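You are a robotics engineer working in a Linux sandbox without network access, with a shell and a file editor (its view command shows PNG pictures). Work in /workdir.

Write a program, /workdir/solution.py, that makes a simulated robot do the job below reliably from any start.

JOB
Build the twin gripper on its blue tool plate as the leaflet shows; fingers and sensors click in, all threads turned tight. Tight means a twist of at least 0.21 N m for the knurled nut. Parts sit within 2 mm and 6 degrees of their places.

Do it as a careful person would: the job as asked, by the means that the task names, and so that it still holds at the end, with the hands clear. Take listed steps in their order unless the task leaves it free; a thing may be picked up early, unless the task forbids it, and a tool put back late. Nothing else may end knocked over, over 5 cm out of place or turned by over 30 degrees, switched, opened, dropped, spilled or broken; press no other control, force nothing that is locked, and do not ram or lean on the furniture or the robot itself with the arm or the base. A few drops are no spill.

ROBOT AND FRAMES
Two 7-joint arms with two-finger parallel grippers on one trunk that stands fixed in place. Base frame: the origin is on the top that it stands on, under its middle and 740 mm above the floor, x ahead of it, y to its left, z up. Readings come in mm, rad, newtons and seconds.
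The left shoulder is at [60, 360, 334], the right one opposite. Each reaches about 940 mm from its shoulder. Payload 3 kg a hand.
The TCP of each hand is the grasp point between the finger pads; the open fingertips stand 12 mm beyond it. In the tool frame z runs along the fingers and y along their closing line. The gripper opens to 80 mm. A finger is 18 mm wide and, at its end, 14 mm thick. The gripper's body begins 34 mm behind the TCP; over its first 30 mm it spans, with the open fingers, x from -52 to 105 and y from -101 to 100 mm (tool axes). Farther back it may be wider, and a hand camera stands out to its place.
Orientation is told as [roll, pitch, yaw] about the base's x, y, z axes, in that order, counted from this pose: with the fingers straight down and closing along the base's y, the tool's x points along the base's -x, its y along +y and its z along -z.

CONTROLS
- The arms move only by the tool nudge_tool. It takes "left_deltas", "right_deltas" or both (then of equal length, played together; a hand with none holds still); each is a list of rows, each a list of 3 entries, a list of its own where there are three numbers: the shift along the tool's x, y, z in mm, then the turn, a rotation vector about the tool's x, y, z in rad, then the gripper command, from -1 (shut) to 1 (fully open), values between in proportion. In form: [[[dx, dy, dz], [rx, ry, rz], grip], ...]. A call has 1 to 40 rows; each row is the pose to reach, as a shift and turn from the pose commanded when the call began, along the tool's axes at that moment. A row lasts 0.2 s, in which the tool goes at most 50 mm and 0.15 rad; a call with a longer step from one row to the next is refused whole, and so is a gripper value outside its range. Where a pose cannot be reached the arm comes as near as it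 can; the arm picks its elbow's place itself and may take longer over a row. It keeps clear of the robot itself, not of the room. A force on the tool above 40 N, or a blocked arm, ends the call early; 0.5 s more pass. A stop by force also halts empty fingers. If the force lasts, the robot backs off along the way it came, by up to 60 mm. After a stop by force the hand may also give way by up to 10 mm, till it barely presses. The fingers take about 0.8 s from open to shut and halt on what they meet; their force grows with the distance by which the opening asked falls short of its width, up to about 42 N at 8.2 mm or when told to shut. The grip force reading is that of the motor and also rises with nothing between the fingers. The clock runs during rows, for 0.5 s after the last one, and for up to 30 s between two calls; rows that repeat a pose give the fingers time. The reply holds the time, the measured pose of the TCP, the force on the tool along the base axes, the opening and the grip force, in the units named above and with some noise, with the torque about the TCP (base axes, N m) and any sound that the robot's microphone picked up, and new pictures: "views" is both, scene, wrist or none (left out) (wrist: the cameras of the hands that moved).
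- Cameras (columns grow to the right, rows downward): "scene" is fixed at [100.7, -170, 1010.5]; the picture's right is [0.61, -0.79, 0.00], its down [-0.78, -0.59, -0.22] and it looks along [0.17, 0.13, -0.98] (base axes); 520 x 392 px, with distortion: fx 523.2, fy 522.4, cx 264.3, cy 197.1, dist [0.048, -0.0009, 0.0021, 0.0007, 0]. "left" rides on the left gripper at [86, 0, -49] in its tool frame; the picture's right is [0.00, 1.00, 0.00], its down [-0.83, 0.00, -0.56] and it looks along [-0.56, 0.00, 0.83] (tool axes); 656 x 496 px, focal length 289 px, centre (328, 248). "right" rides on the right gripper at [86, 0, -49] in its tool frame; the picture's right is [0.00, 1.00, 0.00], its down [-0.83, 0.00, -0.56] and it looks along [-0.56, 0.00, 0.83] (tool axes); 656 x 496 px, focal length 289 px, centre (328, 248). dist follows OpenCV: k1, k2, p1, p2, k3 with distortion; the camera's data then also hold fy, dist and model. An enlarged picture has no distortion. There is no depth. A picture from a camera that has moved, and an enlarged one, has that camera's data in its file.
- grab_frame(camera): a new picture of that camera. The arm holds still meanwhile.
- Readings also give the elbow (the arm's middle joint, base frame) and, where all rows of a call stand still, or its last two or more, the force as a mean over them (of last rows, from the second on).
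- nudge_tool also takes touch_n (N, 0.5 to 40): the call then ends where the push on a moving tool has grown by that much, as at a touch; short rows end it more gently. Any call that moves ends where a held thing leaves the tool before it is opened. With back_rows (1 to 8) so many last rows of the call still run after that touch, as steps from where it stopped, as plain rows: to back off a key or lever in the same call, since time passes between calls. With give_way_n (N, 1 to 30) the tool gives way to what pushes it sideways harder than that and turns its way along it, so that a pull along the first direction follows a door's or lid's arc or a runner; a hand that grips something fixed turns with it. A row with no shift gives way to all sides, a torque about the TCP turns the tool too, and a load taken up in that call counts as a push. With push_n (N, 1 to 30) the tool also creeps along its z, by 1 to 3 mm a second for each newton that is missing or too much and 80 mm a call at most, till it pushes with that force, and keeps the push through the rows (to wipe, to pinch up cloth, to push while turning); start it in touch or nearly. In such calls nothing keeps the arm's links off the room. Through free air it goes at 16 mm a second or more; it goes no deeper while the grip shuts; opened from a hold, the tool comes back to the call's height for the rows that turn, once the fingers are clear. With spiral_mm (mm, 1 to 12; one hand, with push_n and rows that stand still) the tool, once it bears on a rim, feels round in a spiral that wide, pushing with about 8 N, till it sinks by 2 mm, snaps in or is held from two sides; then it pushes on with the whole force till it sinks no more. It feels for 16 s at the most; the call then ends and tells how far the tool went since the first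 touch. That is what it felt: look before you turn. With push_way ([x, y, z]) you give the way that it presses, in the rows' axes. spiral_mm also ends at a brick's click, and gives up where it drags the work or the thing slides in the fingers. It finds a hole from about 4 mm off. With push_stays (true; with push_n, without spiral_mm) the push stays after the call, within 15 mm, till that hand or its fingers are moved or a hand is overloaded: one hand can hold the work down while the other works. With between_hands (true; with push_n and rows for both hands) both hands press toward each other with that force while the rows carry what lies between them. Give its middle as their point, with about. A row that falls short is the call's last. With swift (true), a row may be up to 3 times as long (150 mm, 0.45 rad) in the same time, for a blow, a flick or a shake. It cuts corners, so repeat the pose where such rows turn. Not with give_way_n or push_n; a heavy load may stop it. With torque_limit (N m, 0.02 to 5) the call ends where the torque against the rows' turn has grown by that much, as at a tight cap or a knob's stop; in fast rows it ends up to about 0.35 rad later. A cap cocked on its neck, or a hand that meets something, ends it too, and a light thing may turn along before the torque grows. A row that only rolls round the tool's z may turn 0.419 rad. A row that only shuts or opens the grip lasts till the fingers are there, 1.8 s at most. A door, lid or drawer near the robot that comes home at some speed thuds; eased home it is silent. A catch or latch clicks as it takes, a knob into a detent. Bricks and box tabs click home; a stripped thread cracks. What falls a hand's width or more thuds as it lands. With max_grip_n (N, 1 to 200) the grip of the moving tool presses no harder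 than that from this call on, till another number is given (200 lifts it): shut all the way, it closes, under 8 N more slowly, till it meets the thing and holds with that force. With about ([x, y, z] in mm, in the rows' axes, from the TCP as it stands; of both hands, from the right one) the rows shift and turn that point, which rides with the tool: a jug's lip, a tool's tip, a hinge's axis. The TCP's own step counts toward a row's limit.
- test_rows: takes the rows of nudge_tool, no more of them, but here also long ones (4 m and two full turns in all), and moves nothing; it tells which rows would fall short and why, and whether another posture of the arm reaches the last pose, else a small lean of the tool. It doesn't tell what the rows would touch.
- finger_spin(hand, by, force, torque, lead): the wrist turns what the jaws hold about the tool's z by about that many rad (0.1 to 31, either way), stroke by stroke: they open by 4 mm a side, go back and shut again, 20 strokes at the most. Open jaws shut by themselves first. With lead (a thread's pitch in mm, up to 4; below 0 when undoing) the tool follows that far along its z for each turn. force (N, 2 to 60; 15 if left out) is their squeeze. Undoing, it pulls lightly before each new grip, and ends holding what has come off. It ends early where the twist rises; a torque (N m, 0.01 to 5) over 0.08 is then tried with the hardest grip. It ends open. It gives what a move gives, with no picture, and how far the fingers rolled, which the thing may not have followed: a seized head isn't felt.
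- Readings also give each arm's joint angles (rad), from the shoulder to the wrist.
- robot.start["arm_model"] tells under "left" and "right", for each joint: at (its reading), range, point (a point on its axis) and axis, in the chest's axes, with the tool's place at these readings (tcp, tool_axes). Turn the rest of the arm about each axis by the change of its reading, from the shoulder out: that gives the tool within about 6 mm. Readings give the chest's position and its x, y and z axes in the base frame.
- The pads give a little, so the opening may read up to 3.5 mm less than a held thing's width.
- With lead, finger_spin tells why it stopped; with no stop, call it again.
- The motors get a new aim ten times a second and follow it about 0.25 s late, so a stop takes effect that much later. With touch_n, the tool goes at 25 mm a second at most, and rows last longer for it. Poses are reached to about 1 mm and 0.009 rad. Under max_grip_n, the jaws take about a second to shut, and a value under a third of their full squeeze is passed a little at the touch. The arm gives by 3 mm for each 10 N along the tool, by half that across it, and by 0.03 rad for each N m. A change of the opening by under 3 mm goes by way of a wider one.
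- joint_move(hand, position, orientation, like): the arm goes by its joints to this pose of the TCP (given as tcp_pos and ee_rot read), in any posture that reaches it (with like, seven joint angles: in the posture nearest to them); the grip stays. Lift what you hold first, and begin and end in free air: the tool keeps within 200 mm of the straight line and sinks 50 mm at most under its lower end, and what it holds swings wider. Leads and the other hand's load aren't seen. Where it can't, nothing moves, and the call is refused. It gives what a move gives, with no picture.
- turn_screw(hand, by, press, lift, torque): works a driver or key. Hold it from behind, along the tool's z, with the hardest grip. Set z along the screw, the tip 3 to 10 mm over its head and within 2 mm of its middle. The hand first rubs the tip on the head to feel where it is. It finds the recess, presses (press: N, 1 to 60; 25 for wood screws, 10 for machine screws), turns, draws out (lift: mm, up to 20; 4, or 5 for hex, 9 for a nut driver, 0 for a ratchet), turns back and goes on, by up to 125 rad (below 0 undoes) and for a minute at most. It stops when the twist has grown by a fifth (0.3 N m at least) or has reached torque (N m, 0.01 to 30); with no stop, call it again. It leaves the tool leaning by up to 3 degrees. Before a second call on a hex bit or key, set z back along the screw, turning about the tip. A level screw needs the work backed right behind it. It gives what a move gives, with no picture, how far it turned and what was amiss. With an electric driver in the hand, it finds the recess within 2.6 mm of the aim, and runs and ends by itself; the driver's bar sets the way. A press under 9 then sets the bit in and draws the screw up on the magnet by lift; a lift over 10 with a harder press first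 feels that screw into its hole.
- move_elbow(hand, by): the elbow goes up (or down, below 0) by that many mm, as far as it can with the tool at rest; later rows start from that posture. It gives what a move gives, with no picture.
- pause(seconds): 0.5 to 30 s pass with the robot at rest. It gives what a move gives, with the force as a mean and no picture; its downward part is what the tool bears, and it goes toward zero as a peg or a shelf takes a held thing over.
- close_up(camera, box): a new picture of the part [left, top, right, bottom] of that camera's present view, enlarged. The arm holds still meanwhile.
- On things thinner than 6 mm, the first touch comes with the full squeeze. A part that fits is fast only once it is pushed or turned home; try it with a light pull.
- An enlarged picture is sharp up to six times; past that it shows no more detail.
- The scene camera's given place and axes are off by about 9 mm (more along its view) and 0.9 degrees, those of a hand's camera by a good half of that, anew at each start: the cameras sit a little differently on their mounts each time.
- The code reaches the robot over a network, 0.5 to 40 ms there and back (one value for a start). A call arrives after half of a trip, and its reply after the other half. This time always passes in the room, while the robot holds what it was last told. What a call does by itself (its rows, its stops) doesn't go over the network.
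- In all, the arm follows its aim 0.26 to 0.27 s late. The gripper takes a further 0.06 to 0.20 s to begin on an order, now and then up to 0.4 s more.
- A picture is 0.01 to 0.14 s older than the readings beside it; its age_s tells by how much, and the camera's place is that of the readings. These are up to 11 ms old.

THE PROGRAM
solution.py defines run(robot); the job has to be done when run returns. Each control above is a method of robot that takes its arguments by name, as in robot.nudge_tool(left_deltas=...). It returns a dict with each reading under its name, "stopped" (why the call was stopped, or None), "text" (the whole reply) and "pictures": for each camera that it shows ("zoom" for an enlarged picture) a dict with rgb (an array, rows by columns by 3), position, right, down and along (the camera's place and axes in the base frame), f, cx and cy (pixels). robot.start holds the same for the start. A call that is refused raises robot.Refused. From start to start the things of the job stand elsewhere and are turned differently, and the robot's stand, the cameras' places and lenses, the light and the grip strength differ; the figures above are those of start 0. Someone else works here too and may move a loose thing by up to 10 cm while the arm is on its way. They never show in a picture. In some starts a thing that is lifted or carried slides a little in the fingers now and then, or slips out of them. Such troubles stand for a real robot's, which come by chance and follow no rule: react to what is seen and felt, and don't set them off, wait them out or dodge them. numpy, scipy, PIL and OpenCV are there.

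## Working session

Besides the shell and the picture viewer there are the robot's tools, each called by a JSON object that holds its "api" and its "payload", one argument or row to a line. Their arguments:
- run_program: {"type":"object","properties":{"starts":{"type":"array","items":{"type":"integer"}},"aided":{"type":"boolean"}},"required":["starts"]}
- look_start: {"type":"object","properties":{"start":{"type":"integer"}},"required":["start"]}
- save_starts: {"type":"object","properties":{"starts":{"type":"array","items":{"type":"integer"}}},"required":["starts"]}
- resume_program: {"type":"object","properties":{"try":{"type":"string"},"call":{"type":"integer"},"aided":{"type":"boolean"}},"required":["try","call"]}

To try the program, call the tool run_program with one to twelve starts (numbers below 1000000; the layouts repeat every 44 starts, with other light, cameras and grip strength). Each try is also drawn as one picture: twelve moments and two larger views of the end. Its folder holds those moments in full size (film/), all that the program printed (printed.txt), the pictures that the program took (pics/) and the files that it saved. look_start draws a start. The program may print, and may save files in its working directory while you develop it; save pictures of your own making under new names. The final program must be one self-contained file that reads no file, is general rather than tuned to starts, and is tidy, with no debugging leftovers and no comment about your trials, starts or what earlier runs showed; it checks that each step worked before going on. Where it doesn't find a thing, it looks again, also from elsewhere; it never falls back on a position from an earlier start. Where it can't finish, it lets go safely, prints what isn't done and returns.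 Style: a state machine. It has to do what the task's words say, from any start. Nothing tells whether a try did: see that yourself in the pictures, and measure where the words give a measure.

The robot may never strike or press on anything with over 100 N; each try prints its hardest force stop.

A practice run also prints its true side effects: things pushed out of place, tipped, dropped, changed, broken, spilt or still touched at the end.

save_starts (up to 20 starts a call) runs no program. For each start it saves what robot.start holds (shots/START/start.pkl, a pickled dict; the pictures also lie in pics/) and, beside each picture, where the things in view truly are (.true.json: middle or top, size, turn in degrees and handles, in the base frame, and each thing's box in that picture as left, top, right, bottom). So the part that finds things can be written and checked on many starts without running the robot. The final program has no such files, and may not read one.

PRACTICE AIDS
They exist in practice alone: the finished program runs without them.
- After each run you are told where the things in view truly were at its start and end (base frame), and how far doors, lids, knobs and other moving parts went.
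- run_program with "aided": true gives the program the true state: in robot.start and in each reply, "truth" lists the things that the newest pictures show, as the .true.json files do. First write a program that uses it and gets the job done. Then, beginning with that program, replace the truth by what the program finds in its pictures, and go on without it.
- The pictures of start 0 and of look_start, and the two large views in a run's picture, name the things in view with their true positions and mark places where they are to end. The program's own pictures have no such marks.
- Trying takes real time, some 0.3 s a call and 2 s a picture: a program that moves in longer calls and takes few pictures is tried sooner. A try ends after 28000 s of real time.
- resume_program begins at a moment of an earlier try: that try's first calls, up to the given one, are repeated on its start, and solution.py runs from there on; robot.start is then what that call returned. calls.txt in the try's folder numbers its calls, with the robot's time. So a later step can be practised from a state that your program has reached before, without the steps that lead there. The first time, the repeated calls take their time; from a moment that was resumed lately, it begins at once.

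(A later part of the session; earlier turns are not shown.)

```bash
cd /workdir && cat src/i_build.py
```

```text
# ---------------------------------------------------------------- the job

class Builder:
    """The state machine: each state is a method that returns the next state."""
    LOOKOUTS = {'left': ((450, 20), (450, 200), (500, 360), (250, 330), (220, 160), (170, 20)),
                'right': ((220, -170), (450, -190), (450, -400), (270, -360), (430, -620), (220, -640))}
    CLICK = 26.0               # N, the push that takes a sensor or a finger home
    TIGHT = (0.3, 0.26, 0.23)  # N m, the twists to try for a nut
    SEATED = 1.5               # how far above its seat a part may seem to be
    SEEN = 0.5                 # the rating from which a part counts as being in its slot
    MOST_TROUBLES, MOST_MOVES, MOST_SEARCHES, MOST_IMPASSES = 40, 70, 8, 4

    def __init__(self, robot):
        left, right = self.arms = Arm(robot, 'left'), Arm(robot, 'right')
        left.other, right.other = right, left
        self.scene = Scene()
        self.planner = Planner(self.scene, [])
        self.arm = right
        self.views, self.unsure = [], []
        self.pick = self.place = None
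        self.held = self.gripped = None  # the held part's pose in the tool frame, now and when it was taken
        self.troubles = self.moves = self.searches = self.impasses = self.inspections = self.tries = self.stops = 0

    def run(self):
        state = self.begin
        while state:
            state = self.step(state)

    def step(self, state):
        try:
            return state()
        except Trouble as trouble:
            self.troubles += 1
            print(f'{state.__name__}: {trouble}')
            if state in (self.approach, self.grip):
                self.scene.mishaps.append(self.pick.thing.middle)
            return self.recover if self.troubles < self.MOST_TROUBLES else self.give_up

    # -- helpers

    def use(self, arm, relief):
        """Makes room for an arm by parking the other one."""
        with contextlib.suppress(NoWay):
            arm.other.park(relief)
        self.arm = arm

    def visit(self, arm, options, relief):
        """Goes to the first of some viewpoints that has a free way; returns that one or None."""
        for option in options[:4]:
            with contextlib.suppress(NoWay):
                arm.travel(option[1], relief)
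                return option
        return None

    def overview(self, arms):
        """Pictures of the whole mat from above."""
        views, relief = [], self.scene.cover(125)
        offset = 45 * np.array([np.cos(2.4 * self.searches), np.sin(2.4 * self.searches)]) * (self.searches > 0)
        for arm in arms:
            self.use(arm, relief)
            for lookout in self.LOOKOUTS[arm.side]:
                if lookout[1] < -450:  # only if the mat goes on that far
                    if Volume(views, np.subtract(lookout, 50), np.add(lookout, 50)).paint('mat', 0).mean() < 0.15:
                        continue
                options = self.planner.viewpoints(arm, (*(lookout + offset), 0), relief, (0,), (360,))
                options.sort(key=lambda option: 0.12 * abs(option[1] - arm.joints).max() - option[0])
                if self.visit(arm, options, relief):
                    views.append(arm.look(past_load=True))
        return views

    def look_round(self, arm, target, ranges, span):
        """Pictures of a place from sides that differ as much as the arm allows; each takes in the given span."""
        relief = self.scene.cover(125)
        self.use(arm, relief)
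        options = self.planner.viewpoints(arm, target, relief, (0.25, 0.55, 0.85), ranges)
        views, yaws = [], []

        def appeal(option):
            merit, joints, yaw, length = option
            novelty = min([abs(np.sin((yaw - old) / 2)) for old in yaws], default=1.0)
            return min(merit, 0.8) * (novelty + 0.1) * ranges[0] / length - 0.02 * abs(joints - arm.joints).max()

        for _ in range(3):
            options.sort(key=appeal, reverse=True)
            option = self.visit(arm, options, relief)
            options = [other for other in (options if option else options[4:]) if other is not option]
            if option:
                yaws.append(option[2])
                views.append(arm.look(target, max(1.0, option[3] * PICTURE[1] / FOCAL / span), past_load=True))
        return views

    def nearest_arm(self, point):
        """The arm that is to look at a point: the busy one, unless it is free and much farther off."""
        return min(self.planner.arms if self.held is None else [self.arm], key=lambda arm: (
            np.linalg.norm((arm.kinematics.shoulder - point)[:2]) - 250 * (arm is self.arm)))

    @property
    def kind(self):
        return self.pick.thing.kind

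    def holding(self):
        return self.held is not None and self.arm.width > 0.5 * self.pick.grasp.width and self.arm.squeeze > 10

    def check_hold(self):
        if not self.holding():
            raise Trouble(f'the {self.kind.name} is not in the fingers')

    def close_on_part(self):
        """Goes down to the chosen part and shuts the fingers on it."""
        arm, pick = self.arm, self.pick
        goal = pick.pose @ pick.grasp.pose
        arrived = arm.move(shift(z=50) @ goal, step=20) and arm.move(goal, step=4, touch_n=6)
        if arrived:
            arm.move(opening=0, max_grip_n=200)
        if not arrived or not -4 < arm.width - pick.grasp.width < 2:
            arm.shunned.append(pick.hover)
            self.scene.lose(pick.thing)
            raise Trouble(f'the fingers did not {"get" if arrived else "reach"} the {self.kind.name}')

    def let_go(self, gap=Planner.RELEASE):
        self.arm.ease()
        self.arm.move(opening=self.pick.grasp.width + gap, rest=1)
        self.held, self.arm.load = None, NO_POINTS

    def height(self):
        """How far the held part is above its seat."""
        return (self.arm.pose @ self.held - self.place.pose)[2, 3]

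    def sight_hold(self, view):
        """Finds how the part sits in the fingers: as it was gripped, unless it has plainly slid or tipped."""
        kind = self.kind
        plumb = turn(np.arctan2(-view.tool[2, 0], -view.tool[2, 2]) * Y)

        def attempt(slid, tipped, spreads):
            def held(numbers):
                return plumb @ twist(numbers + (0, 0, slid, 0, tipped, 0)) @ inverse(plumb) @ self.gripped

            numbers = fit(kind, [view], lambda numbers, _: view.tool @ held(numbers), spreads, (2.5, 1.5, 1, 0.7))
            support = view.edge_support(kind, view.tool @ held(numbers), ())
            unlikely = 0.003 * abs(slid) + 0.12 * (tipped != 0)
            return support.sum() / (len(support) + 1) - unlikely, abs(numbers[0]), held(numbers)

        support, aside, self.held = attempt(0, 0, (1.0, 0.4, 0.05, 0.004, 0.01, 0.004))
        tips = (0,) if kind.rounded and self.pick.grasp.lean < 0.01 else (-0.07, 0, 0.07)
        best = max((attempt(slid, tipped, (0.4, 0.4, 2.5, 0.004, 0.01 + abs(tipped) / 7, 0.004))
                    for slid in spread(-4.5, 25.5, 3) for tipped in tips), key=lambda result: result[0])
        chance = 0.5 / (len(view.edges_of(kind, view.tool @ self.held)) + 1)  # few edges fit many poses
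        if best[0] > support + chance + (0.05 if aside < 1.3 else -0.04):
            support, _, self.held = best
        self.arm.load = carry(self.held, kind.coarse)
        return support

    def follow_holder(self, view, part):
        """Finds the plate or the stand anew, and with it the place of the part."""
        holder, before = self.place.holder, self.place.holder.pose
        self.scene.track([view], holder, [part])
        if self.scene.plate.rating == 0:
            raise Trouble('the plate is not where it was')
        seat, self.place.pose = self.place.pose, holder.pose @ inverse(before) @ self.place.pose
        if np.linalg.norm(untwist(inverse(seat) @ self.place.pose) / (12, 12, 12, 1, 1, 0.1)) > 1:
            raise Trouble(f'the {holder.kind.name} has moved')

    def sight(self):
        """Looks at the held part and at its place; returns the tool's pose that puts the one into the other."""
        self.check_hold()
        view = self.arm.look()
        self.sight_hold(view)
        self.follow_holder(view, Thing(self.kind, self.arm.pose @ self.held))
        return self.place.pose @ inverse(self.held)

    def sight_seated(self):
        """How far the part stands above its seat, seen from here or else from higher up; None if it is not there."""
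        for rise in (0, 35):
            if rise:
                self.arm.rise(rise, step=15)
            view = self.arm.look()
            self.follow_holder(view, Thing(self.kind, self.place.pose))
            seen = self.scene.in_hole(self.kind, self.place.pose, self.place.depth, [view])
            if seen.rating > self.SEEN:
                return seen.pose[2, 3] - self.place.pose[2, 3]
        self.scene.doubt = self.place.pose[:3, 3]
        if self.place.slot:
            self.place.slot.started = False
        return None

    def give_back(self, height):
        """Counts the part as loose again, standing so high above its place."""
        self.scene.loose.append(Thing(self.kind, shift(z=height) @ self.place.pose, PLAIN))
        if self.place.slot:
            self.place.slot.started = False

    # -- finding the things

    def begin(self):
        for arm in self.arms:
            arm.move(shift(430, np.clip(arm.pose[1, 3], -620, 620), max(arm.pose[2, 3], 340)) @ DOWN, opening=0)
        return self.survey

    def survey(self):
        self.views = self.overview(self.arms)
        return self.calibrate

    def calibrate(self):
        """Finds the plate, and by it how each hand's camera sits."""
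        rough = self.scene.rough_plate(self.views)
        for arm in self.arms[::-1] * 2:
            if rough is not None and arm not in self.planner.arms:
                views = self.look_round(arm, carry(rough, [12 * Z])[0], (290, 380, 480), 270)
                if len(views) > 1 and self.scene.calibrate(arm, views + [v for v in self.views if v.arm is arm], rough):
                    self.planner.arms.append(arm)
        if not self.planner.arms:
            self.searches += 1
            return self.survey if self.searches < self.MOST_SEARCHES else self.finish
        return self.take_stock

    def take_stock(self):
        volume = Volume([view for view in self.views if view.arm in self.planner.arms], *Scene.AREA)
        self.scene.find_stands(volume)
        self.unsure = [thing for thing in self.scene.search(volume) if not thing.plain]
        self.scene.map_fixtures(volume)
        self.views, self.searches = [], 0
        return self.confirm

    def find(self):
        """Looks for what is missing: first round the place in doubt, then all over the mat."""
        scene, place = self.scene, self.scene.doubt
        self.searches = 0 if place is not None else self.searches + 1
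        if self.searches > self.MOST_SEARCHES:
            return self.give_up
        self.arm.rise_above(135)
        if place is not None:
            views = self.look_round(self.nearest_arm(place), place * (1, 1, 0), (300, 400), 700)
        else:
            views = self.overview(self.planner.arms if self.held is None else [self.arm])
        area = Scene.AREA if place is None else (place[:2] - 240, place[:2] + 240)
        scene.track(views)
        if scene.plate.rating == 0:
            scene.find_plate(Volume(views, *area))
        if self.held is None and scene.plate.rating > 0:
            self.unsure = [thing for thing in scene.search(Volume(views, *area, scene.relief())) if not thing.plain]
        scene.doubt = None
        return self.confirm

    def confirm(self):
        """Takes a close look at each part that was not plainly seen lying on the mat."""
        if not self.unsure:
            return self.choose
        thing = self.unsure.pop()
        views = self.look_round(self.nearest_arm(thing.middle), thing.middle, (260, 340, 430), 170)
        if sum(view.sees([thing.middle])[0] for view in views) > 1 and thing in self.scene.loose:
            self.scene.loose.remove(thing)
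            volume = Volume(views, thing.middle[:2] - 90, thing.middle[:2] + 90, self.scene.relief())
            if not self.scene.search(volume, [thing.kind]):
                self.scene.refuted.append(thing)
        return self.confirm

    # -- moving a part

    def choose(self):
        """Decides on the next move, once all that it needs is known."""
        scene, due = self.scene, self.scene.due()
        wanted = () if self.held is not None else PARTS if self.searches < 2 else [slot.kind for slot in due]
        if (scene.plate.rating == 0 or any(scene.missing(kind) > 0 for kind in wanted)
                or (scene.doubt is not None and self.held is None)):
            return self.find
        self.tries = 0
        if self.held is not None:
            self.place = self.planner.place_for(self.arm, self.pick, self.place.slot, self.held)
            return self.deliver if self.place else self.give_up
        if not due:
            return self.inspect
        self.moves += 1
        self.pick, self.place = self.planner.next_move(due)
        if self.moves > self.MOST_MOVES:
            return self.finish
        return self.approach if self.pick else self.reconsider

    def reconsider(self):
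        """With no way to the parts that are due: forgets them and looks again, since they may have been misjudged."""
        scene = self.scene
        doubted = [thing for thing in scene.loose if any(slot.kind is thing.kind for slot in scene.due())]
        scene.loose = [thing for thing in scene.loose if thing not in doubted]
        scene.refuted += [thing for thing in doubted if not thing.plain]
        self.impasses += 1
        return self.find if self.impasses < self.MOST_IMPASSES else self.finish

    def approach(self):
        """Goes above the part and looks at it from there."""
        pick, relief = self.pick, self.scene.cover()
        arm, thing = pick.arm, pick.thing
        self.use(arm, relief)
        arm.move(opening=pick.opening)
        arm.travel(pick.hover, relief)
        arm.snaps = self.stops = 0
        if self.place.slot and self.place.slot.started:
            return self.screw if self.kind is NUT else self.check
        dragging = self.place.slot and self.place.slot.filled
        thing = self.scene.plate if dragging else thing
        before = thing.pose
        self.scene.track([arm.look()], thing)
        change = thing.pose @ inverse(before)
        if thing not in self.scene.things:
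            arm.shunned.append(pick.hover)
        if self.scene.doubt is not None or distance(thing.pose, before) > 6 or abs(change[1, 0]) > 0.2:
            return self.choose
        pick.pose = change @ pick.pose
        return self.drag if dragging else self.grip if pick.opening else self.rake

    def rake(self):
        """Presses the shut fingertips on a part that they cannot get round, and slides it into the open."""
        arm, pick = self.arm, self.pick
        goal = pick.pose @ pick.grasp.pose
        arm.shunned.append(pick.hover)
        self.scene.mishaps.append(pick.thing.middle)
        arm.move(shift(z=15) @ goal, step=15)
        arm.move(shift(z=-5) @ goal, step=0.8, touch_n=5)
        arm.rise(-1.2)
        arm.move(shift(*(self.place.pose - pick.pose)[:3, 3]) @ arm.aim, step=3, touch_n=15)
        arm.rise(Planner.HOVER, step=10)
        self.scene.lose(pick.thing)
        return self.choose

    def drag(self):
        """Takes the plate by a body and slides it a little, to where the hands get at all its slots."""
        arm, pick, plate = self.arm, self.pick, self.scene.plate
        before = plate.pose
        self.close_on_part()
        start = arm.pose
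        arm.move(self.place.pose @ pick.grasp.pose, step=2, roll=0.02, touch_n=15)
        way = untwist(inverse(before) @ arm.pose @ inverse(start) @ before)
        plate.pose = before @ twist(way * (1, 1, 0, 0, 0, 1))
        self.let_go(13)
        arm.rise(Planner.HOVER, step=15)
        self.scene.track([arm.look()], plate)
        self.scene.dragged = self.scene.dragged @ inverse(before) @ plate.pose
        return self.choose

    def grip(self):
        arm, pick = self.arm, self.pick
        self.close_on_part()
        self.scene.loose.remove(pick.thing)
        offset = (inverse(arm.pose) @ pick.pose @ pick.grasp.pose)[:3, 3] * (1, 0, 1)
        self.held = self.gripped = shift(*offset) @ inverse(pick.grasp.pose)
        arm.load = carry(self.held, self.kind.coarse)
        arm.rise(10, step=4)
        arm.rise(Planner.HOVER - 10, step=20)
        return self.deliver

    def deliver(self):
        self.check_hold()
        self.arm.travel(self.place.hover, self.scene.cover())
        self.check_hold()
        return self.insert if self.place.holder else self.set_down

    def set_down(self):
        """Puts the part on the mat, for another grasp or the other hand."""
        arm, kind = self.arm, self.kind
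        self.sight_hold(arm.look())
        to_blade = 0.012 * np.sign(round(kind.points[:, 0].mean()))  # a finger falls unless it is let go leaning so
        goal = self.place.pose @ self.place.askew @ turn(to_blade * Y) @ inverse(self.held)
        arm.move(shift(z=8) @ goal, step=20)
        self.check_hold()
        arm.move(shift(z=-10) @ goal, step=0.7, touch_n=2.5)
        self.let_go(13)
        self.give_back(0)
        arm.rise(Planner.HOVER, step=15)
        self.scene.track([arm.look()], self.scene.loose[-1])
        return self.choose

    def insert(self):
        """Lines the part up by sight and pushes it in, more gently than would make it slide in the fingers."""
        arm, place = self.arm, self.place
        if self.tries == 0:
            arm.move(shift(z=place.depth + 8) @ self.sight(), step=12)
        goal = self.sight()
        if self.tries > 1:
            goal = shift(0.9 * np.cos(2.4 * self.tries), 0.9 * np.sin(2.4 * self.tries)) @ goal
        push = 6 if self.kind is NUT else min(18, 0.62 * arm.squeeze)
        arm.move(shift(z=place.depth + 3) @ goal, step=2)
        arm.move(shift(z=-10) @ goal, step=0.9, touch_n=push)
        self.check_hold()
        if self.kind is NUT:
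            return self.start_nut
        if -3.5 < self.height() - place.depth < 0:  # it stands on the chamfer, which will guide it
            arm.move(rest=12, push_n=0.8 * push, push_way=(-arm.aim[2, :3]).tolist(), give_way_n=1)
        arm.ease()
        arm.pause()
        silent = self.kind in CLICKING and place.slot and not arm.snaps
        if self.height() < (place.depth - 3.5 if self.kind in CLICKING else 4) and not (silent and self.tries < 2):
            return self.release
        self.tries += 1
        too_high = self.height() > place.depth + 5
        arm.move(shift(z=place.depth + 7) @ goal if not too_high else shift(z=10) @ arm.aim, step=4)
        if self.tries > 4 or too_high:
            arm.shunned.append(place.hover)
            place.slot = None
            raise Trouble(f'the {self.kind.name} does not go in')
        return self.insert

    def release(self):
        self.let_go()
        if self.place.slot:
            self.place.slot.started = True
        self.arm.rise(55, step=15)
        self.tries = 0
        return self.check

    def check(self):
        """Looks whether the part sits in its place; a sensor or a finger must also have clicked."""
        height, slot = self.sight_seated(), self.place.slot
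        if height is None:
            return self.choose
        if slot and self.kind in CLICKING and (height > self.SEATED or not self.arm.snaps):
            if self.tries < 2 and height < slot.depth - 3:
                return self.press
        if slot and height < self.SEATED * (2 if self.stops else 1):
            self.scene.mark(slot, True)
        elif slot and self.kind is NUT:
            return self.screw
        else:
            self.give_back(height * (height > 3))
        return self.choose

    def press(self):
        """Presses the part home with the shut fingertips."""
        arm, points = self.arm, self.kind.points
        self.tries += 1
        top = carry(self.place.pose, points[points[:, 2] > points[:, 2].max() - 0.1]).mean(0)
        tip = carry(arm.aim, [(-9 * np.sign(round(arm.aim[2, 0], 1)), 0, FINGERTIP)])[0]
        goal = shift(*(top - tip)) @ arm.aim
        arm.move(shift(z=self.place.depth + 10) @ goal, step=10)
        arm.move(opening=0)
        arm.move(shift(z=-12) @ goal, step=1.2, touch_n=self.CLICK)
        arm.move(shift(z=28) @ goal, step=10)
        arm.move(opening=self.pick.grasp.width + Planner.RELEASE)
        return self.check

    # -- the nuts

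    def start_nut(self):
        """Gives the nut its first turn on the stud, and leaves it there."""
        arm = self.arm
        self.place.slot.started = True
        arm.move(arm.aim @ turn(self.place.stroke * Z), roll=0.2, push_n=6, torque_limit=0.1)
        self.leave_nut()
        return self.screw

    def leave_nut(self):
        """Opens the fingers and rolls them back for the next stroke."""
        self.let_go()
        self.arm.move(self.place.pose @ self.pick.grasp.pose, step=4)

    def meet_nut(self):
        """Brings the open fingers round the nut on its stud; returns its height, or None if it is not there."""
        height = self.sight_seated()
        if height is not None and not self.arm.move(self.place.pose @ self.pick.grasp.pose, step=4, touch_n=10):
            raise Trouble('the fingers did not reach the nut')
        return height

    def screw(self):
        """Runs the nut down by a few strokes with a light grip, which slips before it drags the plate."""
        arm, width, height = self.arm, self.pick.grasp.width, self.meet_nut()
        if height is None:
            return self.choose
        self.tries += 1
        if self.tries > 4 and height > self.place.depth - 0.8:
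            self.give_back(height)
            raise Trouble('the nut has not taken the thread')
        if self.tries > 30:
            print('the nut does not run down')
            return self.give_up
        push = {'push_n': 5} if height > self.place.depth - 1.5 else {}
        if arm.wind(self.place.stroke, width - 3, width + Planner.RELEASE, torque_limit=0.1, **push):
            return self.screw
        self.leave_nut()
        return self.tighten

    def tighten(self):
        """Turns the nut with the hardest grip till the twist has stopped the hand twice; a push holds the plate."""
        arm, slot, height = self.arm, self.place.slot, self.meet_nut()
        if height is None:
            return self.choose
        if height > self.SEATED:
            return self.screw
        slot.twists += 1
        if slot.twists > 16:
            print('the nut does not get tight')
            return self.give_up
        arm.move(opening=0)
        push = {'push_n': min(0.8 * (arm.squeeze - 18), 14)} if arm.squeeze > 20 else {}
        arm.move(arm.aim @ turn(min(self.place.stroke, 0.6) * Z), roll=0.025,
                 torque_limit=self.TIGHT[min(slot.twists // 4, 2)], **push)
        self.stops += 'torque grew' in (arm.stopped or '')
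        self.leave_nut()
        return self.tighten if self.stops < 2 else self.release

    # -- ends

    def recover(self):
        """After trouble: rises clear, with the part if it is still in the fingers."""
        arm = self.arm
        arm.pause()
        if self.held is not None and self.place.slot and self.place.slot.started:
            self.let_go()
        if self.held is not None and not self.holding():
            self.scene.doubt = arm.pose[:3, 3]
            self.held, arm.load = None, NO_POINTS
        if self.held is None and arm.squeeze > 10 and arm.width > 2:
            arm.move(opening=arm.width + 10)
        arm.rise_above(85)
        return self.choose if self.scene.open_mat is not None else self.survey

    def inspect(self):
        """Looks at the finished work from three sides, and takes up again whatever is not in its place."""
        scene = self.scene
        self.inspections += 1
        self.arm.rise_above(135)
        middle = carry(scene.plate.pose, [50 * Z])[0]
        views = self.look_round(self.nearest_arm(middle), middle, (290, 380, 480), 270)
        scene.track(views, scene.plate)
        for slot in scene.slots:
            if scene.plate.rating > 0 and slot.kind not in (BUSH, BODY):  # these are held by the nuts
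                seen = scene.in_hole(slot.kind, scene.seat(slot), slot.depth, views)
                at_home = rate(slot.kind, scene.seat(slot), views, scene.things) or 0.0
                raised = seen.rating > max(PLAIN, at_home + 0.03) and seen.pose[2, 3] > slot.place[2] + self.SEATED
                if raised or 0 < seen.rating < self.SEEN - 0.15:
                    scene.mark(slot, False)
                    slot.started = True
        return self.finish if self.inspections > 2 or (scene.plate.rating > 0 and not scene.due()) else self.choose

    def give_up(self):
        """Puts down what is still in the fingers: on a free place if it can, else straight below."""
        arm = self.arm
        if self.holding():
            with contextlib.suppress(Trouble):
                self.scene.stands.clear()
                place = self.planner.place_for(arm, self.pick, None, self.held)
                if place:
                    arm.travel(place.hover, self.scene.cover())
            with contextlib.suppress(Trouble):
                arm.rise(-5 - carry(arm.pose, arm.load)[:, 2].min(), step=4, touch_n=3)
                self.let_go(13)
        return self.finish

    def finish(self):
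        for slot in self.scene.slots:
            if not slot.filled:
                print(f'not done: {slot}')
        for arm in (self.arm, self.arm.other):
            with contextlib.suppress(Trouble):
                arm.rise_above(135)
                arm.park(self.scene.cover())
        return None


def run(robot):
    Builder(robot).run()
```

```bash
cd /workdir && cat src/d_space.py src/e_arm.py
```

```text
# ---------------------------------------------------------------- the robot's shape and its room

HAND = [Box((-21, -104, -111), (21, 104, -35)),     # palm
        Box((-53, -18, -82), (-21, 18, -45)),       # connector
        Box((78, -14, -82), (112, 14, -49)),        # camera
        Box((21, -10, -100), (85, 10, -68)),        # its bracket
        Box((-44, -44, -160), (44, 90, -108))]      # flange
FINGERTIP = 12.5   # how far the fingers reach beyond the TCP
BALL = np.array([[0, 0, -1]] + [[np.cos(a) * r, np.sin(a) * r, z]
                                for r, z in ((1, 0), (0.7, -0.7)) for a in circle(8)])


@functools.lru_cache(maxsize=64)
def finger_boxes(opening):
    layers = ((9, 0, 15, -5, FINGERTIP), (10, 7, 21, -12, -5), (10, 9, 26.5, -36, -12))
    return [Box((-half, side * (opening / 2 + inner), top), (half, side * (opening / 2 + outer), tip))
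            for side in (-1, 1) for half, inner, outer, top, tip in layers]


def shell(boxes, step):
    """Points on the boxes, but for their faces toward the wrist."""
    skin = np.vstack([box.skin(step) for box in boxes])
    return np.unique(skin[skin[:, 5] > -1, :3], axis=0)


HAND_POINTS = shell(HAND, 14)


@functools.lru_cache(maxsize=64)
def hand_points(opening):
    return np.vstack([shell(finger_boxes(opening), 9), HAND_POINTS])


class Relief:
    """The height of whatever stands at each place of the table."""
    CELL = 2.0
    CORNER = np.array([-340.0, -1100.0])
    SIZE = (600, 1100)
    MARGINS = (2, 4, 8, 14, 24)
    NOTHING, WALL = -100.0, 2000.0

    def __init__(self, heights=None):
        self.heights = np.full(self.SIZE, self.NOTHING, np.float32) if heights is None else heights.copy()
        self.widened = {}

    @classmethod
    def cells(cls, points):
        return tuple(np.clip((points[..., axis] - corner) / cls.CELL + 0.5, 0, size - 1).astype(int)
                     for axis, (corner, size) in enumerate(zip(cls.CORNER, cls.SIZE)))

    @classmethod
    @functools.cache
    def places(cls):
        return np.indices(cls.SIZE) * cls.CELL + cls.CORNER[:, None, None]

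    @classmethod
    def of_room(cls, edge=-450.0, wall=700.0):
        """The arms' feet, the camera mast, the walls, and the shelf that stands beyond the table's right edge."""
        relief = cls()
        x, y = cls.places()
        relief.heights[from_feet(x, y) < 99] = 225
        relief.heights[np.hypot(x, y) < 54] = 42
        relief.heights[(abs(y) < 30) & (x > -30) & (x < 73)] = 102
        relief.heights[np.hypot(np.maximum(x + 5, 0), y) < 38] = cls.WALL
        relief.heights[(x > wall) | (x < -300) | (y > 980) | (y < edge - 530)] = cls.WALL
        relief.heights[x < np.where(y < edge - 40, np.minimum(edge - 40 - y, 50), -np.inf)] = cls.WALL
        return relief

    def add(self, points):
        np.maximum.at(self.heights, self.cells(points), points[:, 2])
        self.widened = {}
        return self

    def widen(self, margin):
        """The heights with everything made wider by the margin."""
        if margin not in self.widened:
            reach = int(np.ceil(margin / self.CELL))
            disc = np.hypot(*(np.indices((2 * reach + 1,) * 2) - reach)) <= reach + 0.3
            self.widened[margin] = cv2.dilate(self.heights, disc.astype(np.uint8))
        return self.widened[margin]

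    def surface(self):
        """Points on the tops and the sides of what stands on the table."""
        tops = np.dstack([*self.places(), self.heights])
        low = (self.heights > 0) & (self.heights < 230)
        rims = tops[low & (cv2.erode(self.heights, np.ones((3, 3), np.uint8)) < self.heights - 5)]
        return np.vstack([tops[low]] + [rims[rims[:, 2] > drop] - drop * Z for drop in range(3, 100, 3)])

    def clearance(self, points, margins=MARGINS):
        """The room that each set of points has; zero or less where it touches something."""
        cells, heights = np.ravel_multi_index(self.cells(points), self.SIZE), points[..., 2].astype(np.float32)
        return np.max([np.minimum((heights - self.widen(margin).take(cells)).min(-1), margin)
                       for margin in margins], axis=0)


class Kinematics:
    """Joint angles to poses and back, for many poses at once."""
    PARKED = np.array([0.7, 0.22, -1.5, 2.25, 0.2, 0.85, -0.8])  # the shoulder's narrow side faces the other arm's work
    RADII = np.array([72, 64, 62, 58, 58, 64, 64, 64, 60, 60, 60, 56, 44, 56, 56, 56, 48.0])
    TRUNK, WRIST = slice(0, 5), slice(13, None)  # which of these balls belong to the arm's foot and to its end
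    SLACK = 0.45  # a distance from the joints' ends that is wide enough

    def __init__(self, start, side):
        model = start['arm_model'][side]
        chest = shift(*start['chest position'])
        chest[:3, :3] = np.array(start['chest axes']).T
        tool = shift(*model['tcp'])
        tool[:3, :3] = np.array(model['tool_axes']).T
        self.tool = chest @ tool
        self.zero = np.array(model['at'])
        self.low, self.high = np.array(model['range']).T
        points, axes = carry(chest, model['point']), unit(np.array(model['axis']) @ chest[:3, :3].T)
        self.shoulder, self.upward = points[0], np.sign(axes[0, 2])
        self.lines = np.stack([np.c_[points, np.ones(7)], np.c_[axes, np.zeros(7)]], -1)
        self.screws = np.zeros((7, 4, 4))  # how each joint moves what it carries, for each rad
        self.screws[:, :3] = np.swapaxes(cross(axes[:, None], np.stack([np.vstack([X, Y, Z, -p]) for p in points])), 1, 2)
        self.inner_side = -np.sign(self.forward(0 * self.zero[None])[2][0, 5, 1] * self.shoulder[1])

    def forward(self, joints):
        """The tool's poses, and a point and the direction of each joint's axis."""
        angles, screws = (joints - self.zero).T[..., None, None], self.screws[:, None]
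        frames = np.eye(4) + np.sin(angles) * screws + (1 - np.cos(angles)) * (screws @ screws)
        for i in range(1, 7):
            frames[i] = frames[i - 1] @ frames[i]
        points, axes = (frames[..., :3, :] @ self.lines[:, None]).transpose(3, 1, 0, 2)
        return frames[-1] @ self.tool, points, axes

    def solve(self, poses, seeds):
        """Joint angles near the seeds but away from the joints' ends, and whether they reach the poses."""
        joints = np.array(seeds, float)
        miss = np.ones(len(joints))
        for turn_number in range(22):
            todo = np.flatnonzero((miss > 3e-4) & ((miss < 0.15) | (turn_number < 10)))
            if not len(todo):
                break
            tool, points, axes = self.forward(joints[todo])
            rest = poses[todo, :3, :3] @ np.swapaxes(tool[:, :3, :3], 1, 2)
            axis = rest[:, [2, 0, 1], [1, 2, 0]] - rest[:, [1, 2, 0], [2, 0, 1]]
            angle = np.arctan2(np.linalg.norm(axis, axis=1), np.trace(rest, axis1=1, axis2=2) - 1)
            error = np.hstack([(poses[todo, :3, 3] - tool[:, :3, 3]) / 300, unit(axis) * angle[:, None]])
            miss[todo] = np.linalg.norm(error, axis=1)
            slopes = np.concatenate([cross(axes, tool[:, None, :3, 3] - points) / 300, axes], 2)
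            ease = np.clip(joints[todo], self.low + self.SLACK, self.high - self.SLACK) - joints[todo]
            ease *= 0.5 * (turn_number < 10)
            error -= (ease[:, None] @ slopes)[:, 0]
            normal = np.swapaxes(slopes, 1, 2) @ slopes + 1e-3 * np.eye(6)
            step = ease + (slopes @ np.linalg.solve(normal, error[..., None]))[..., 0]
            step /= np.maximum(1, abs(step).max(1, keepdims=True) / 0.5)
            joints[todo] = np.clip(joints[todo] + step, self.low + 0.03, self.high - 0.03)
        return joints, miss < 2e-3

    def seeds(self, poses, swivel, flip):
        """Rough joint angles for the poses, with the third and the fifth joint as given."""
        wrist = poses[:, :3, 3] - 210 * poses[:, :3, 2] - self.shoulder
        bearing = np.arctan2(wrist[:, 1], wrist[:, 0])
        seeds = np.tile([0, 0.3, swivel, 2.8, flip, 0.1, 0] if flip else [0, 0.2, swivel, 2.2, 0, 0.75, 0], (len(poses), 1))
        seeds[:, 0] = self.upward * bearing - swivel
        tool, _, axes = self.forward(seeds)
        rest = np.swapaxes(tool[:, :3, :3], 1, 2) @ poses[:, :3, :3]
        roll = np.arctan2(rest[:, 1, 0] - rest[:, 0, 1], rest[:, 0, 0] + rest[:, 1, 1])
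        middle = (self.low[6] + self.high[6]) / 2
        seeds[:, 6] = (roll * (axes[:, 6] * tool[:, :3, 2]).sum(1) - middle + np.pi) % (2 * np.pi) - np.pi + middle
        return seeds

    def slack(self, joints):
        """How far each posture is from a joint's end and from a stretched elbow."""
        ends = np.minimum(joints - self.low, self.high - joints)
        ends[:, 3] = np.minimum(2 * ends[:, 3], joints[:, 3] - 0.7)
        return ends.min(1)

    def balls(self, joints):
        """The middles of balls that cover the arm, from its foot to its flange."""
        tool, points, axes = self.forward(joints)
        shoulder, top, elbow, wrist, flange = (points[:, i] for i in (1, 2, 3, 4, 6))
        back = axes[:, 4] * np.sign(((elbow - wrist) * axes[:, 4]).sum(1, keepdims=True))
        return np.stack(
            [shoulder - drop * Z for drop in (310, 220, 130)]
            + [shoulder + side * 72 * axes[:, 1] for side in SIDES]
            + [shoulder + share * (top - shoulder) for share in (0.25, 0.55, 0.85)]
            + [elbow + side * 52 * axes[:, 3] for side in SIDES]
            + [wrist + length * back + self.inner_side * offset * axes[:, 5]
               for length, offset in ((300, 0), (205, 25), (105, 80), (0, 75), (0, 0))]
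            + [flange - length * tool[:, :3, 2] for length in (130, 55)], 1)


def gap_to_balls(points, radii, balls, ball_radii):
    """The least gap between each set of points (or balls) and its set of balls."""
    square = ((points ** 2).sum(-1)[..., None] + (balls ** 2).sum(-1)[..., None, :]
              - 2 * points @ np.swapaxes(balls, -1, -2))
    return (np.sqrt(np.maximum(square, 0)) - np.reshape(radii, (-1, 1)) - ball_radii).min((-1, -2))


# ---------------------------------------------------------------- one arm

class Arm:
    """Moves one arm and keeps its readings."""
    APART = 22.0  # what the robot keeps between its own links; half of it for the hand
    DEEP = 50.0   # the greatest lack of room that is told apart
    STYLES = [(0, 0, 1.0)] + [(sign * swivel, sign * flip, share) for sign in SIDES  # third joint, fifth joint, merit
                              for swivel, flip, share in ((0.7, 0, 0.9), (0, 1.2, 0.45), (0, 2.3, 0.3))]

    def __init__(self, robot, side):
        self.robot, self.side = robot, side
        self.kinematics = Kinematics(robot.start, side)
        self.other = None
        self.dice = np.random.default_rng(0)
        self.mount = np.eye(4)      # the hand camera's true pose in its reported one
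        self.mat_colour = MAT_COLOUR
        self.load = NO_POINTS  # points of what the fingers hold, in the tool frame
        self.bias = np.eye(4)       # the tool's pose as the camera's place gives it, against the readings
        self.shunned = []           # postures that led to trouble
        self.blocked = []           # postures in which the arm met something
        self.snaps = 0              # how many clicks the microphone has heard
        self.read(robot.start)
        self.aim = self.pose
        self.opening = self.width

    def read(self, reply):
        self.pose = (self.bias @ shift(*reply[f'{self.side}_tcp_pos'])
                     @ turn(Rotation.from_euler('xyz', reply[f'{self.side}_ee_rot']).as_rotvec()) @ DOWN)
        self.joints = np.array(reply[f'{self.side}_joint angles'])
        self.force = np.array(reply[f'{self.side}_force'])
        self.moment = np.array(reply[f'{self.side}_moment'])
        self.width = reply[f'{self.side}_grip_width']
        self.squeeze = reply[f'{self.side}_grasp_force']
        self.stopped = reply['stopped']
        self.text = reply['text']
        self.snaps += any(line.startswith('heard') and 'snap' in line for line in self.text.splitlines())

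    # -- planning

    def other_balls(self, joints):
        """Balls that cover the other arm and its hand in a posture, and their radii."""
        other = self.other.kinematics
        hand = carry(other.forward(joints[None])[0][0], [(30, y, -60) for y in (-60, 0, 60)])
        return np.vstack([other.balls(joints[None])[0], hand]), np.r_[Kinematics.RADII, 85, 85, 85]

    def hand_room(self, poses, relief, opening, others):
        """The hand's clearance from the table, the things on it and the other arm."""
        hand = carry(poses, hand_points(opening))
        return np.min([relief.clearance(hand), 10 * (hand[..., 2].min(1) - 1), hand[:, -len(HAND_POINTS):, 2].min(1) - 2,
                       gap_to_balls(hand[:, ::3], 0, *others) - self.APART / 2], axis=0)

    def arm_room(self, joints, relief, others):
        """The clearance of the arm's links, and that of the hand from the arm's own foot."""
        balls, radii = self.kinematics.balls(joints), Kinematics.RADII
        trunk, wrist, links = Kinematics.TRUNK, Kinematics.WRIST, slice(Kinematics.TRUNK.stop, None)
        skin = (balls[:, links, None] + radii[links, None, None] * BALL).reshape(len(joints), -1, 3)
        hand = carry(self.kinematics.forward(joints)[0], HAND_POINTS[::3])
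        return np.min([relief.clearance(skin),
                       gap_to_balls(balls[:, links], radii[links], *others) - self.APART,
                       gap_to_balls(balls[:, wrist], radii[wrist], balls[:, trunk], radii[trunk]) - self.APART,
                       gap_to_balls(hand, 0, balls[:, trunk], radii[trunk]) - self.APART / 2,
                       *[150 * (abs(joints - posture)[:, :4].max(1) - 0.2) for posture in self.blocked]], axis=0)

    def postures(self, poses, relief, opening, rise=0.0):
        """For each pose its best posture, that posture after a rise, and their merit (zero: none)."""
        poses, kinematics = np.reshape(poses, (-1, 4, 4)), self.kinematics
        raised, others = shift(z=rise) @ poses, self.other_balls(Kinematics.PARKED)
        best, merit, hand_room = np.zeros((2, len(poses), 7)), np.zeros(len(poses)), np.zeros(len(poses))
        reach = np.linalg.norm((carry(poses, [-210 * Z])[:, 0] - kinematics.shoulder)[:, :2], axis=1)
        for todo in np.array_split(np.flatnonzero(reach < 790), len(poses) // 400 + 1):
            hand_room[todo] = self.hand_room(poses[todo], relief, opening, others)
        for swivel, flip, share in self.STYLES:
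            todo = np.flatnonzero((hand_room >= 2) & (merit < 0.9 * share * np.sqrt(ramp(hand_room, 0, 20)))
                                  & (reach < (350 if flip else 790)))
            if len(todo):
                low, reached = kinematics.solve(poses[todo], kinematics.seeds(poses[todo], swivel, flip))
                todo, low = todo[reached], low[reached]
            if len(todo):
                high, reached = kinematics.solve(raised[todo], low)
                slack = np.minimum(kinematics.slack(low), kinematics.slack(high))
                room = np.min([hand_room[todo], self.arm_room(low, relief, others), self.arm_room(high, relief, others)], 0)
                value = share * np.sqrt(ramp(room, 0, 20) * ramp(slack, 0, Kinematics.SLACK))
                value *= self.liking(high, raised[todo])
                better = reached & (slack > 0.1) & (room >= 2) & (value > merit[todo])
                merit[todo[better]] = value[better]
                best[:, todo[better]] = low[better], high[better]
        return best[0], best[1], merit

    def liking(self, joints, poses):
        """One for each posture, but less where it is like one that led to trouble: wholly, in the hand, or in the arm."""
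        liking = np.ones(len(joints))
        for posture in self.shunned:
            off = abs(joints - posture)
            hand_off = abs(poses - self.kinematics.forward(posture[None])[0]) / (0.2, 0.2, 0.2, 20)
            liking *= np.select([off.max(1) < 0.25, hand_off.max((1, 2)) < 1, off[:, :5].max(1) < 0.2], [0.3, 0.4, 0.7], 1.0)
        return liking

    def room(self, joints, relief):
        """The clearance of the arm, the hand and its load in each posture."""
        poses, others = self.kinematics.forward(joints)[0], self.other_balls(self.other.joints)
        rooms = [self.hand_room(poses, relief, round(self.width), others), self.arm_room(joints, relief, others)]
        if len(self.load):
            rooms.append(relief.clearance(carry(poses, self.load)))
        return np.maximum(np.min(rooms, axis=0), -self.DEEP)

    def leg_room(self, start, end, relief):
        """The least clearance on the way from one posture to another; near its ends it need only grow."""
        room = self.room(np.linspace(start, end, int(abs(end - start).max() / 0.04) + 2), relief)
        room = room[np.argmax(room[:7] > -self.DEEP):]  # an arm that has strayed too near a wall may leave it
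        growth = 1.5 * np.arange(len(room)) - 0.5
        return room[room < np.minimum(room[0] + growth, room[-1] + growth[::-1])].min(initial=np.inf)

    def waypoints(self, goal, relief):
        """The present posture, the goal, postures straight above these, and roomy ones scattered between them."""
        kinematics, ends = self.kinematics, np.array([self.joints, goal])
        poses, points = kinematics.forward(ends)[0], [ends]
        for height in (140, 190, 250, 330):
            lower = poses[:, 2, 3] < height - 15
            poses[lower, 2, 3] = height
            tops, reached = kinematics.solve(poses, ends)
            points.append(tops[lower & reached])
        vias = ends[0] + self.dice.uniform(0.1, 0.9, (100, 1)) * (ends[1] - ends[0])
        vias[:, :4] += self.dice.normal(0, (0.2, 0.2, 0.35, 0.25), (100, 4))
        vias[:, 5] = np.pi - vias[:, 1] - vias[:, 3]
        poses = kinematics.forward(vias)[0]
        poses[:, :3, 3] = np.clip(poses[:, :3, 3], (250, -750, 180), (500, 750, 400))
        vias, reached = kinematics.solve(poses, vias)
        points = np.vstack(points + [vias[reached & (kinematics.slack(vias) > 0.12)]])
        return np.vstack([ends, points[2:][self.room(points, relief)[2:] > 5][:36]])

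    def route(self, goal, relief, refused):
        """The shortest way to a posture that leaves enough room and avoids the refused legs; empty if there is none."""
        if self.room(goal[None], relief)[0] < -10:
            return []
        points, rooms = self.waypoints(goal, relief), {}
        lengths = np.linalg.norm((points[:, None] - points) * (1, 1, 1, 1, 0.5, 0.5, 0.3), axis=2) + 0.3
        for start, end in refused:
            lengths[np.ix_(abs(points - start).max(1) < 0.3, abs(points - end).max(1) < 0.3)] = np.inf
        for wanted in (13, 6, 1):
            costs = lengths.copy()
            for _ in range(300):
                _, following = csgraph.dijkstra(costs.T, indices=1, return_predecessors=True)
                stops = [0]
                while following[stops[-1]] >= 0:
                    stops.append(following[stops[-1]])
                for leg in itertools.pairwise(stops):
                    if leg not in rooms:
                        rooms[leg] = self.leg_room(*points[list(leg)], relief)
                    if rooms[leg] < wanted:
                        costs[leg] = np.inf
                        break
                else:
                    if stops[-1] == 1:
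                        return list(points[stops[1:]])
                    break
        return []

    # -- moving

    def travel(self, goal, relief):
        """Goes to a posture; where the robot refuses one route, by another."""
        refused = []
        for _ in range(3):
            route = self.route(goal, relief, refused)
            if not route and not self.rise_above(200):
                break
            for joints in route:
                start = self.joints
                if not self.jump(joints):
                    refused += [(start, joints), (self.joints, joints)]
                    break
                if joints is route[-1]:
                    return
        self.shunned.append(goal)
        raise NoWay(f'no free way for the {self.side} arm')

    def jump(self, joints, splits=3):
        """Goes straight by the joints, in parts if the robot would not follow that way; tells whether it arrived."""
        poses = self.kinematics.forward(np.linspace(self.joints, joints, 13))[0]
        path = poses[:, :3, 3]
        chord = np.linspace(path[0], path[-1], len(path))
        if np.linalg.norm(path - chord, axis=1).max() < 175 and path[:, 2].min() > chord[:, 2].min() - 40:
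            angles = Rotation.from_matrix((poses[-1] @ DOWN)[:3, :3]).as_euler('xyz')
            with contextlib.suppress(self.robot.Refused):
                self.read(self.robot.joint_move(hand=self.side, position=path[-1].tolist(),
                                                orientation=angles.tolist(), like=joints.tolist()))
                self.aim = self.pose
                if self.stopped:
                    self.blocked += [self.joints] * ('blocked' in self.stopped)
                    raise Trouble(self.stopped)
                return True
        return splits > 0 and self.jump((self.joints + joints) / 2, splits - 1) and self.jump(joints, splits - 1)

    def park(self, relief):
        off = abs(self.joints - Kinematics.PARKED)
        if off[[1, 3, 5]].max() > 0.1 or off[[0, 2]].sum() > 0.5:
            self.travel(Kinematics.PARKED, relief)

    def play(self, rows, **options):
        """Runs rows of a pose, as six numbers from the present aim, and an opening; tells whether all ran."""
        deltas = [[way[:3].tolist(), way[3:].tolist(), opening / 40 - 1] for way, opening in rows]
        try:
            self.read(self.robot.nudge_tool(**{f'{self.side}_deltas': deltas}, **options))
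        except self.robot.Refused as refusal:
            raise NoWay(f'the {self.side} arm refused to move: {refusal}') from refusal
        way, self.opening = rows[-1]
        done = not self.stopped and 'out of reach' not in self.text
        if self.stopped and "row's line" in self.stopped and np.linalg.norm(way[:3]) > 0.1:
            gone = untwist(inverse(self.aim) @ self.pose)[:3]
            self.aim = self.aim @ twist(way * (gone @ way[:3]) / (way[:3] @ way[:3]))
        else:
            self.aim = self.aim @ twist(way) if done and 'push_n' not in options else self.pose
        return done

    def move(self, goal=None, opening=None, step=40.0, roll=0.14, rest=0, **options):
        """Moves the tool in a straight line, by rows of at most the given step and roll, and then rests."""
        way = np.zeros(6) if goal is None else untwist(inverse(self.aim) @ goal)
        opening = self.opening if opening is None else float(np.clip(opening, 0, 80))
        count = int(np.clip(np.ceil(max(np.linalg.norm(way[:3]) / step, np.linalg.norm(way[3:]) / roll)), 1, 40 - rest))
        return self.play([(way * min(1.0, (i + 1) / count), opening) for i in range(count + rest)], **options)

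    def wind(self, stroke, shut, wide, **options):
        """Turns what is between the fingers clockwise by as many strokes as one call holds; ends open."""
        rolls = [angle * np.r_[0, 0, 0, Z] for angle in spread(0, stroke, 0.4)]
        rows = [(way, shut) for way in rolls + rolls[-1:]] + [(way, wide) for way in rolls[::-1] + rolls[:1]]
        return self.play(rows * (40 // len(rows)), **options)

    def rise(self, height, **options):
        return self.move(shift(z=height) @ self.aim, **options)

    def rise_above(self, level):
        """Rises till no point of the hand or its load is under the level; tells whether it had to."""
        lack = level - carry(self.pose, np.vstack([hand_points(round(self.width)), self.load]))[:, 2].min()
        if lack > 5:
            self.rise(lack, step=20)
        return lack > 5

    def ease(self):
        """Gives way until the hand barely presses on anything."""
        for _ in range(3):
            if np.linalg.norm(self.force) > 3.5:
                self.move(shift(*self.force * (0.12, 0.12, 0.25)) @ self.aim, rest=1)

    def pause(self):
        self.read(self.robot.pause(seconds=0.5))

    # -- looking

    def camera(self, tool):
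        return tool @ CAMERA @ self.mount

    def look(self, at=None, zoom=1.0, past_load=False):
        """A picture from the hand's camera, enlarged round a point if one is given."""
        if at is None:
            reply = self.robot.grab_frame(camera=self.side)
        else:
            seen = carry(inverse(self.camera(self.pose)), [at])[0]
            half = PICTURE / 2 / zoom
            middle = np.clip(PICTURE / 2 + FOCAL * seen[:2] / seen[2], half, PICTURE - half)
            box = np.r_[middle - half, middle + half].round().astype(int).tolist()
            reply = self.robot.close_up(camera=self.side, box=box)
        view = View(reply['pictures'][self.side if at is None else 'zoom'], self, past_load)
        self.bias = shift(*(view.tool - self.pose)[:3, 3]) @ self.bias
        self.aim = self.pose = view.tool
        return view
```

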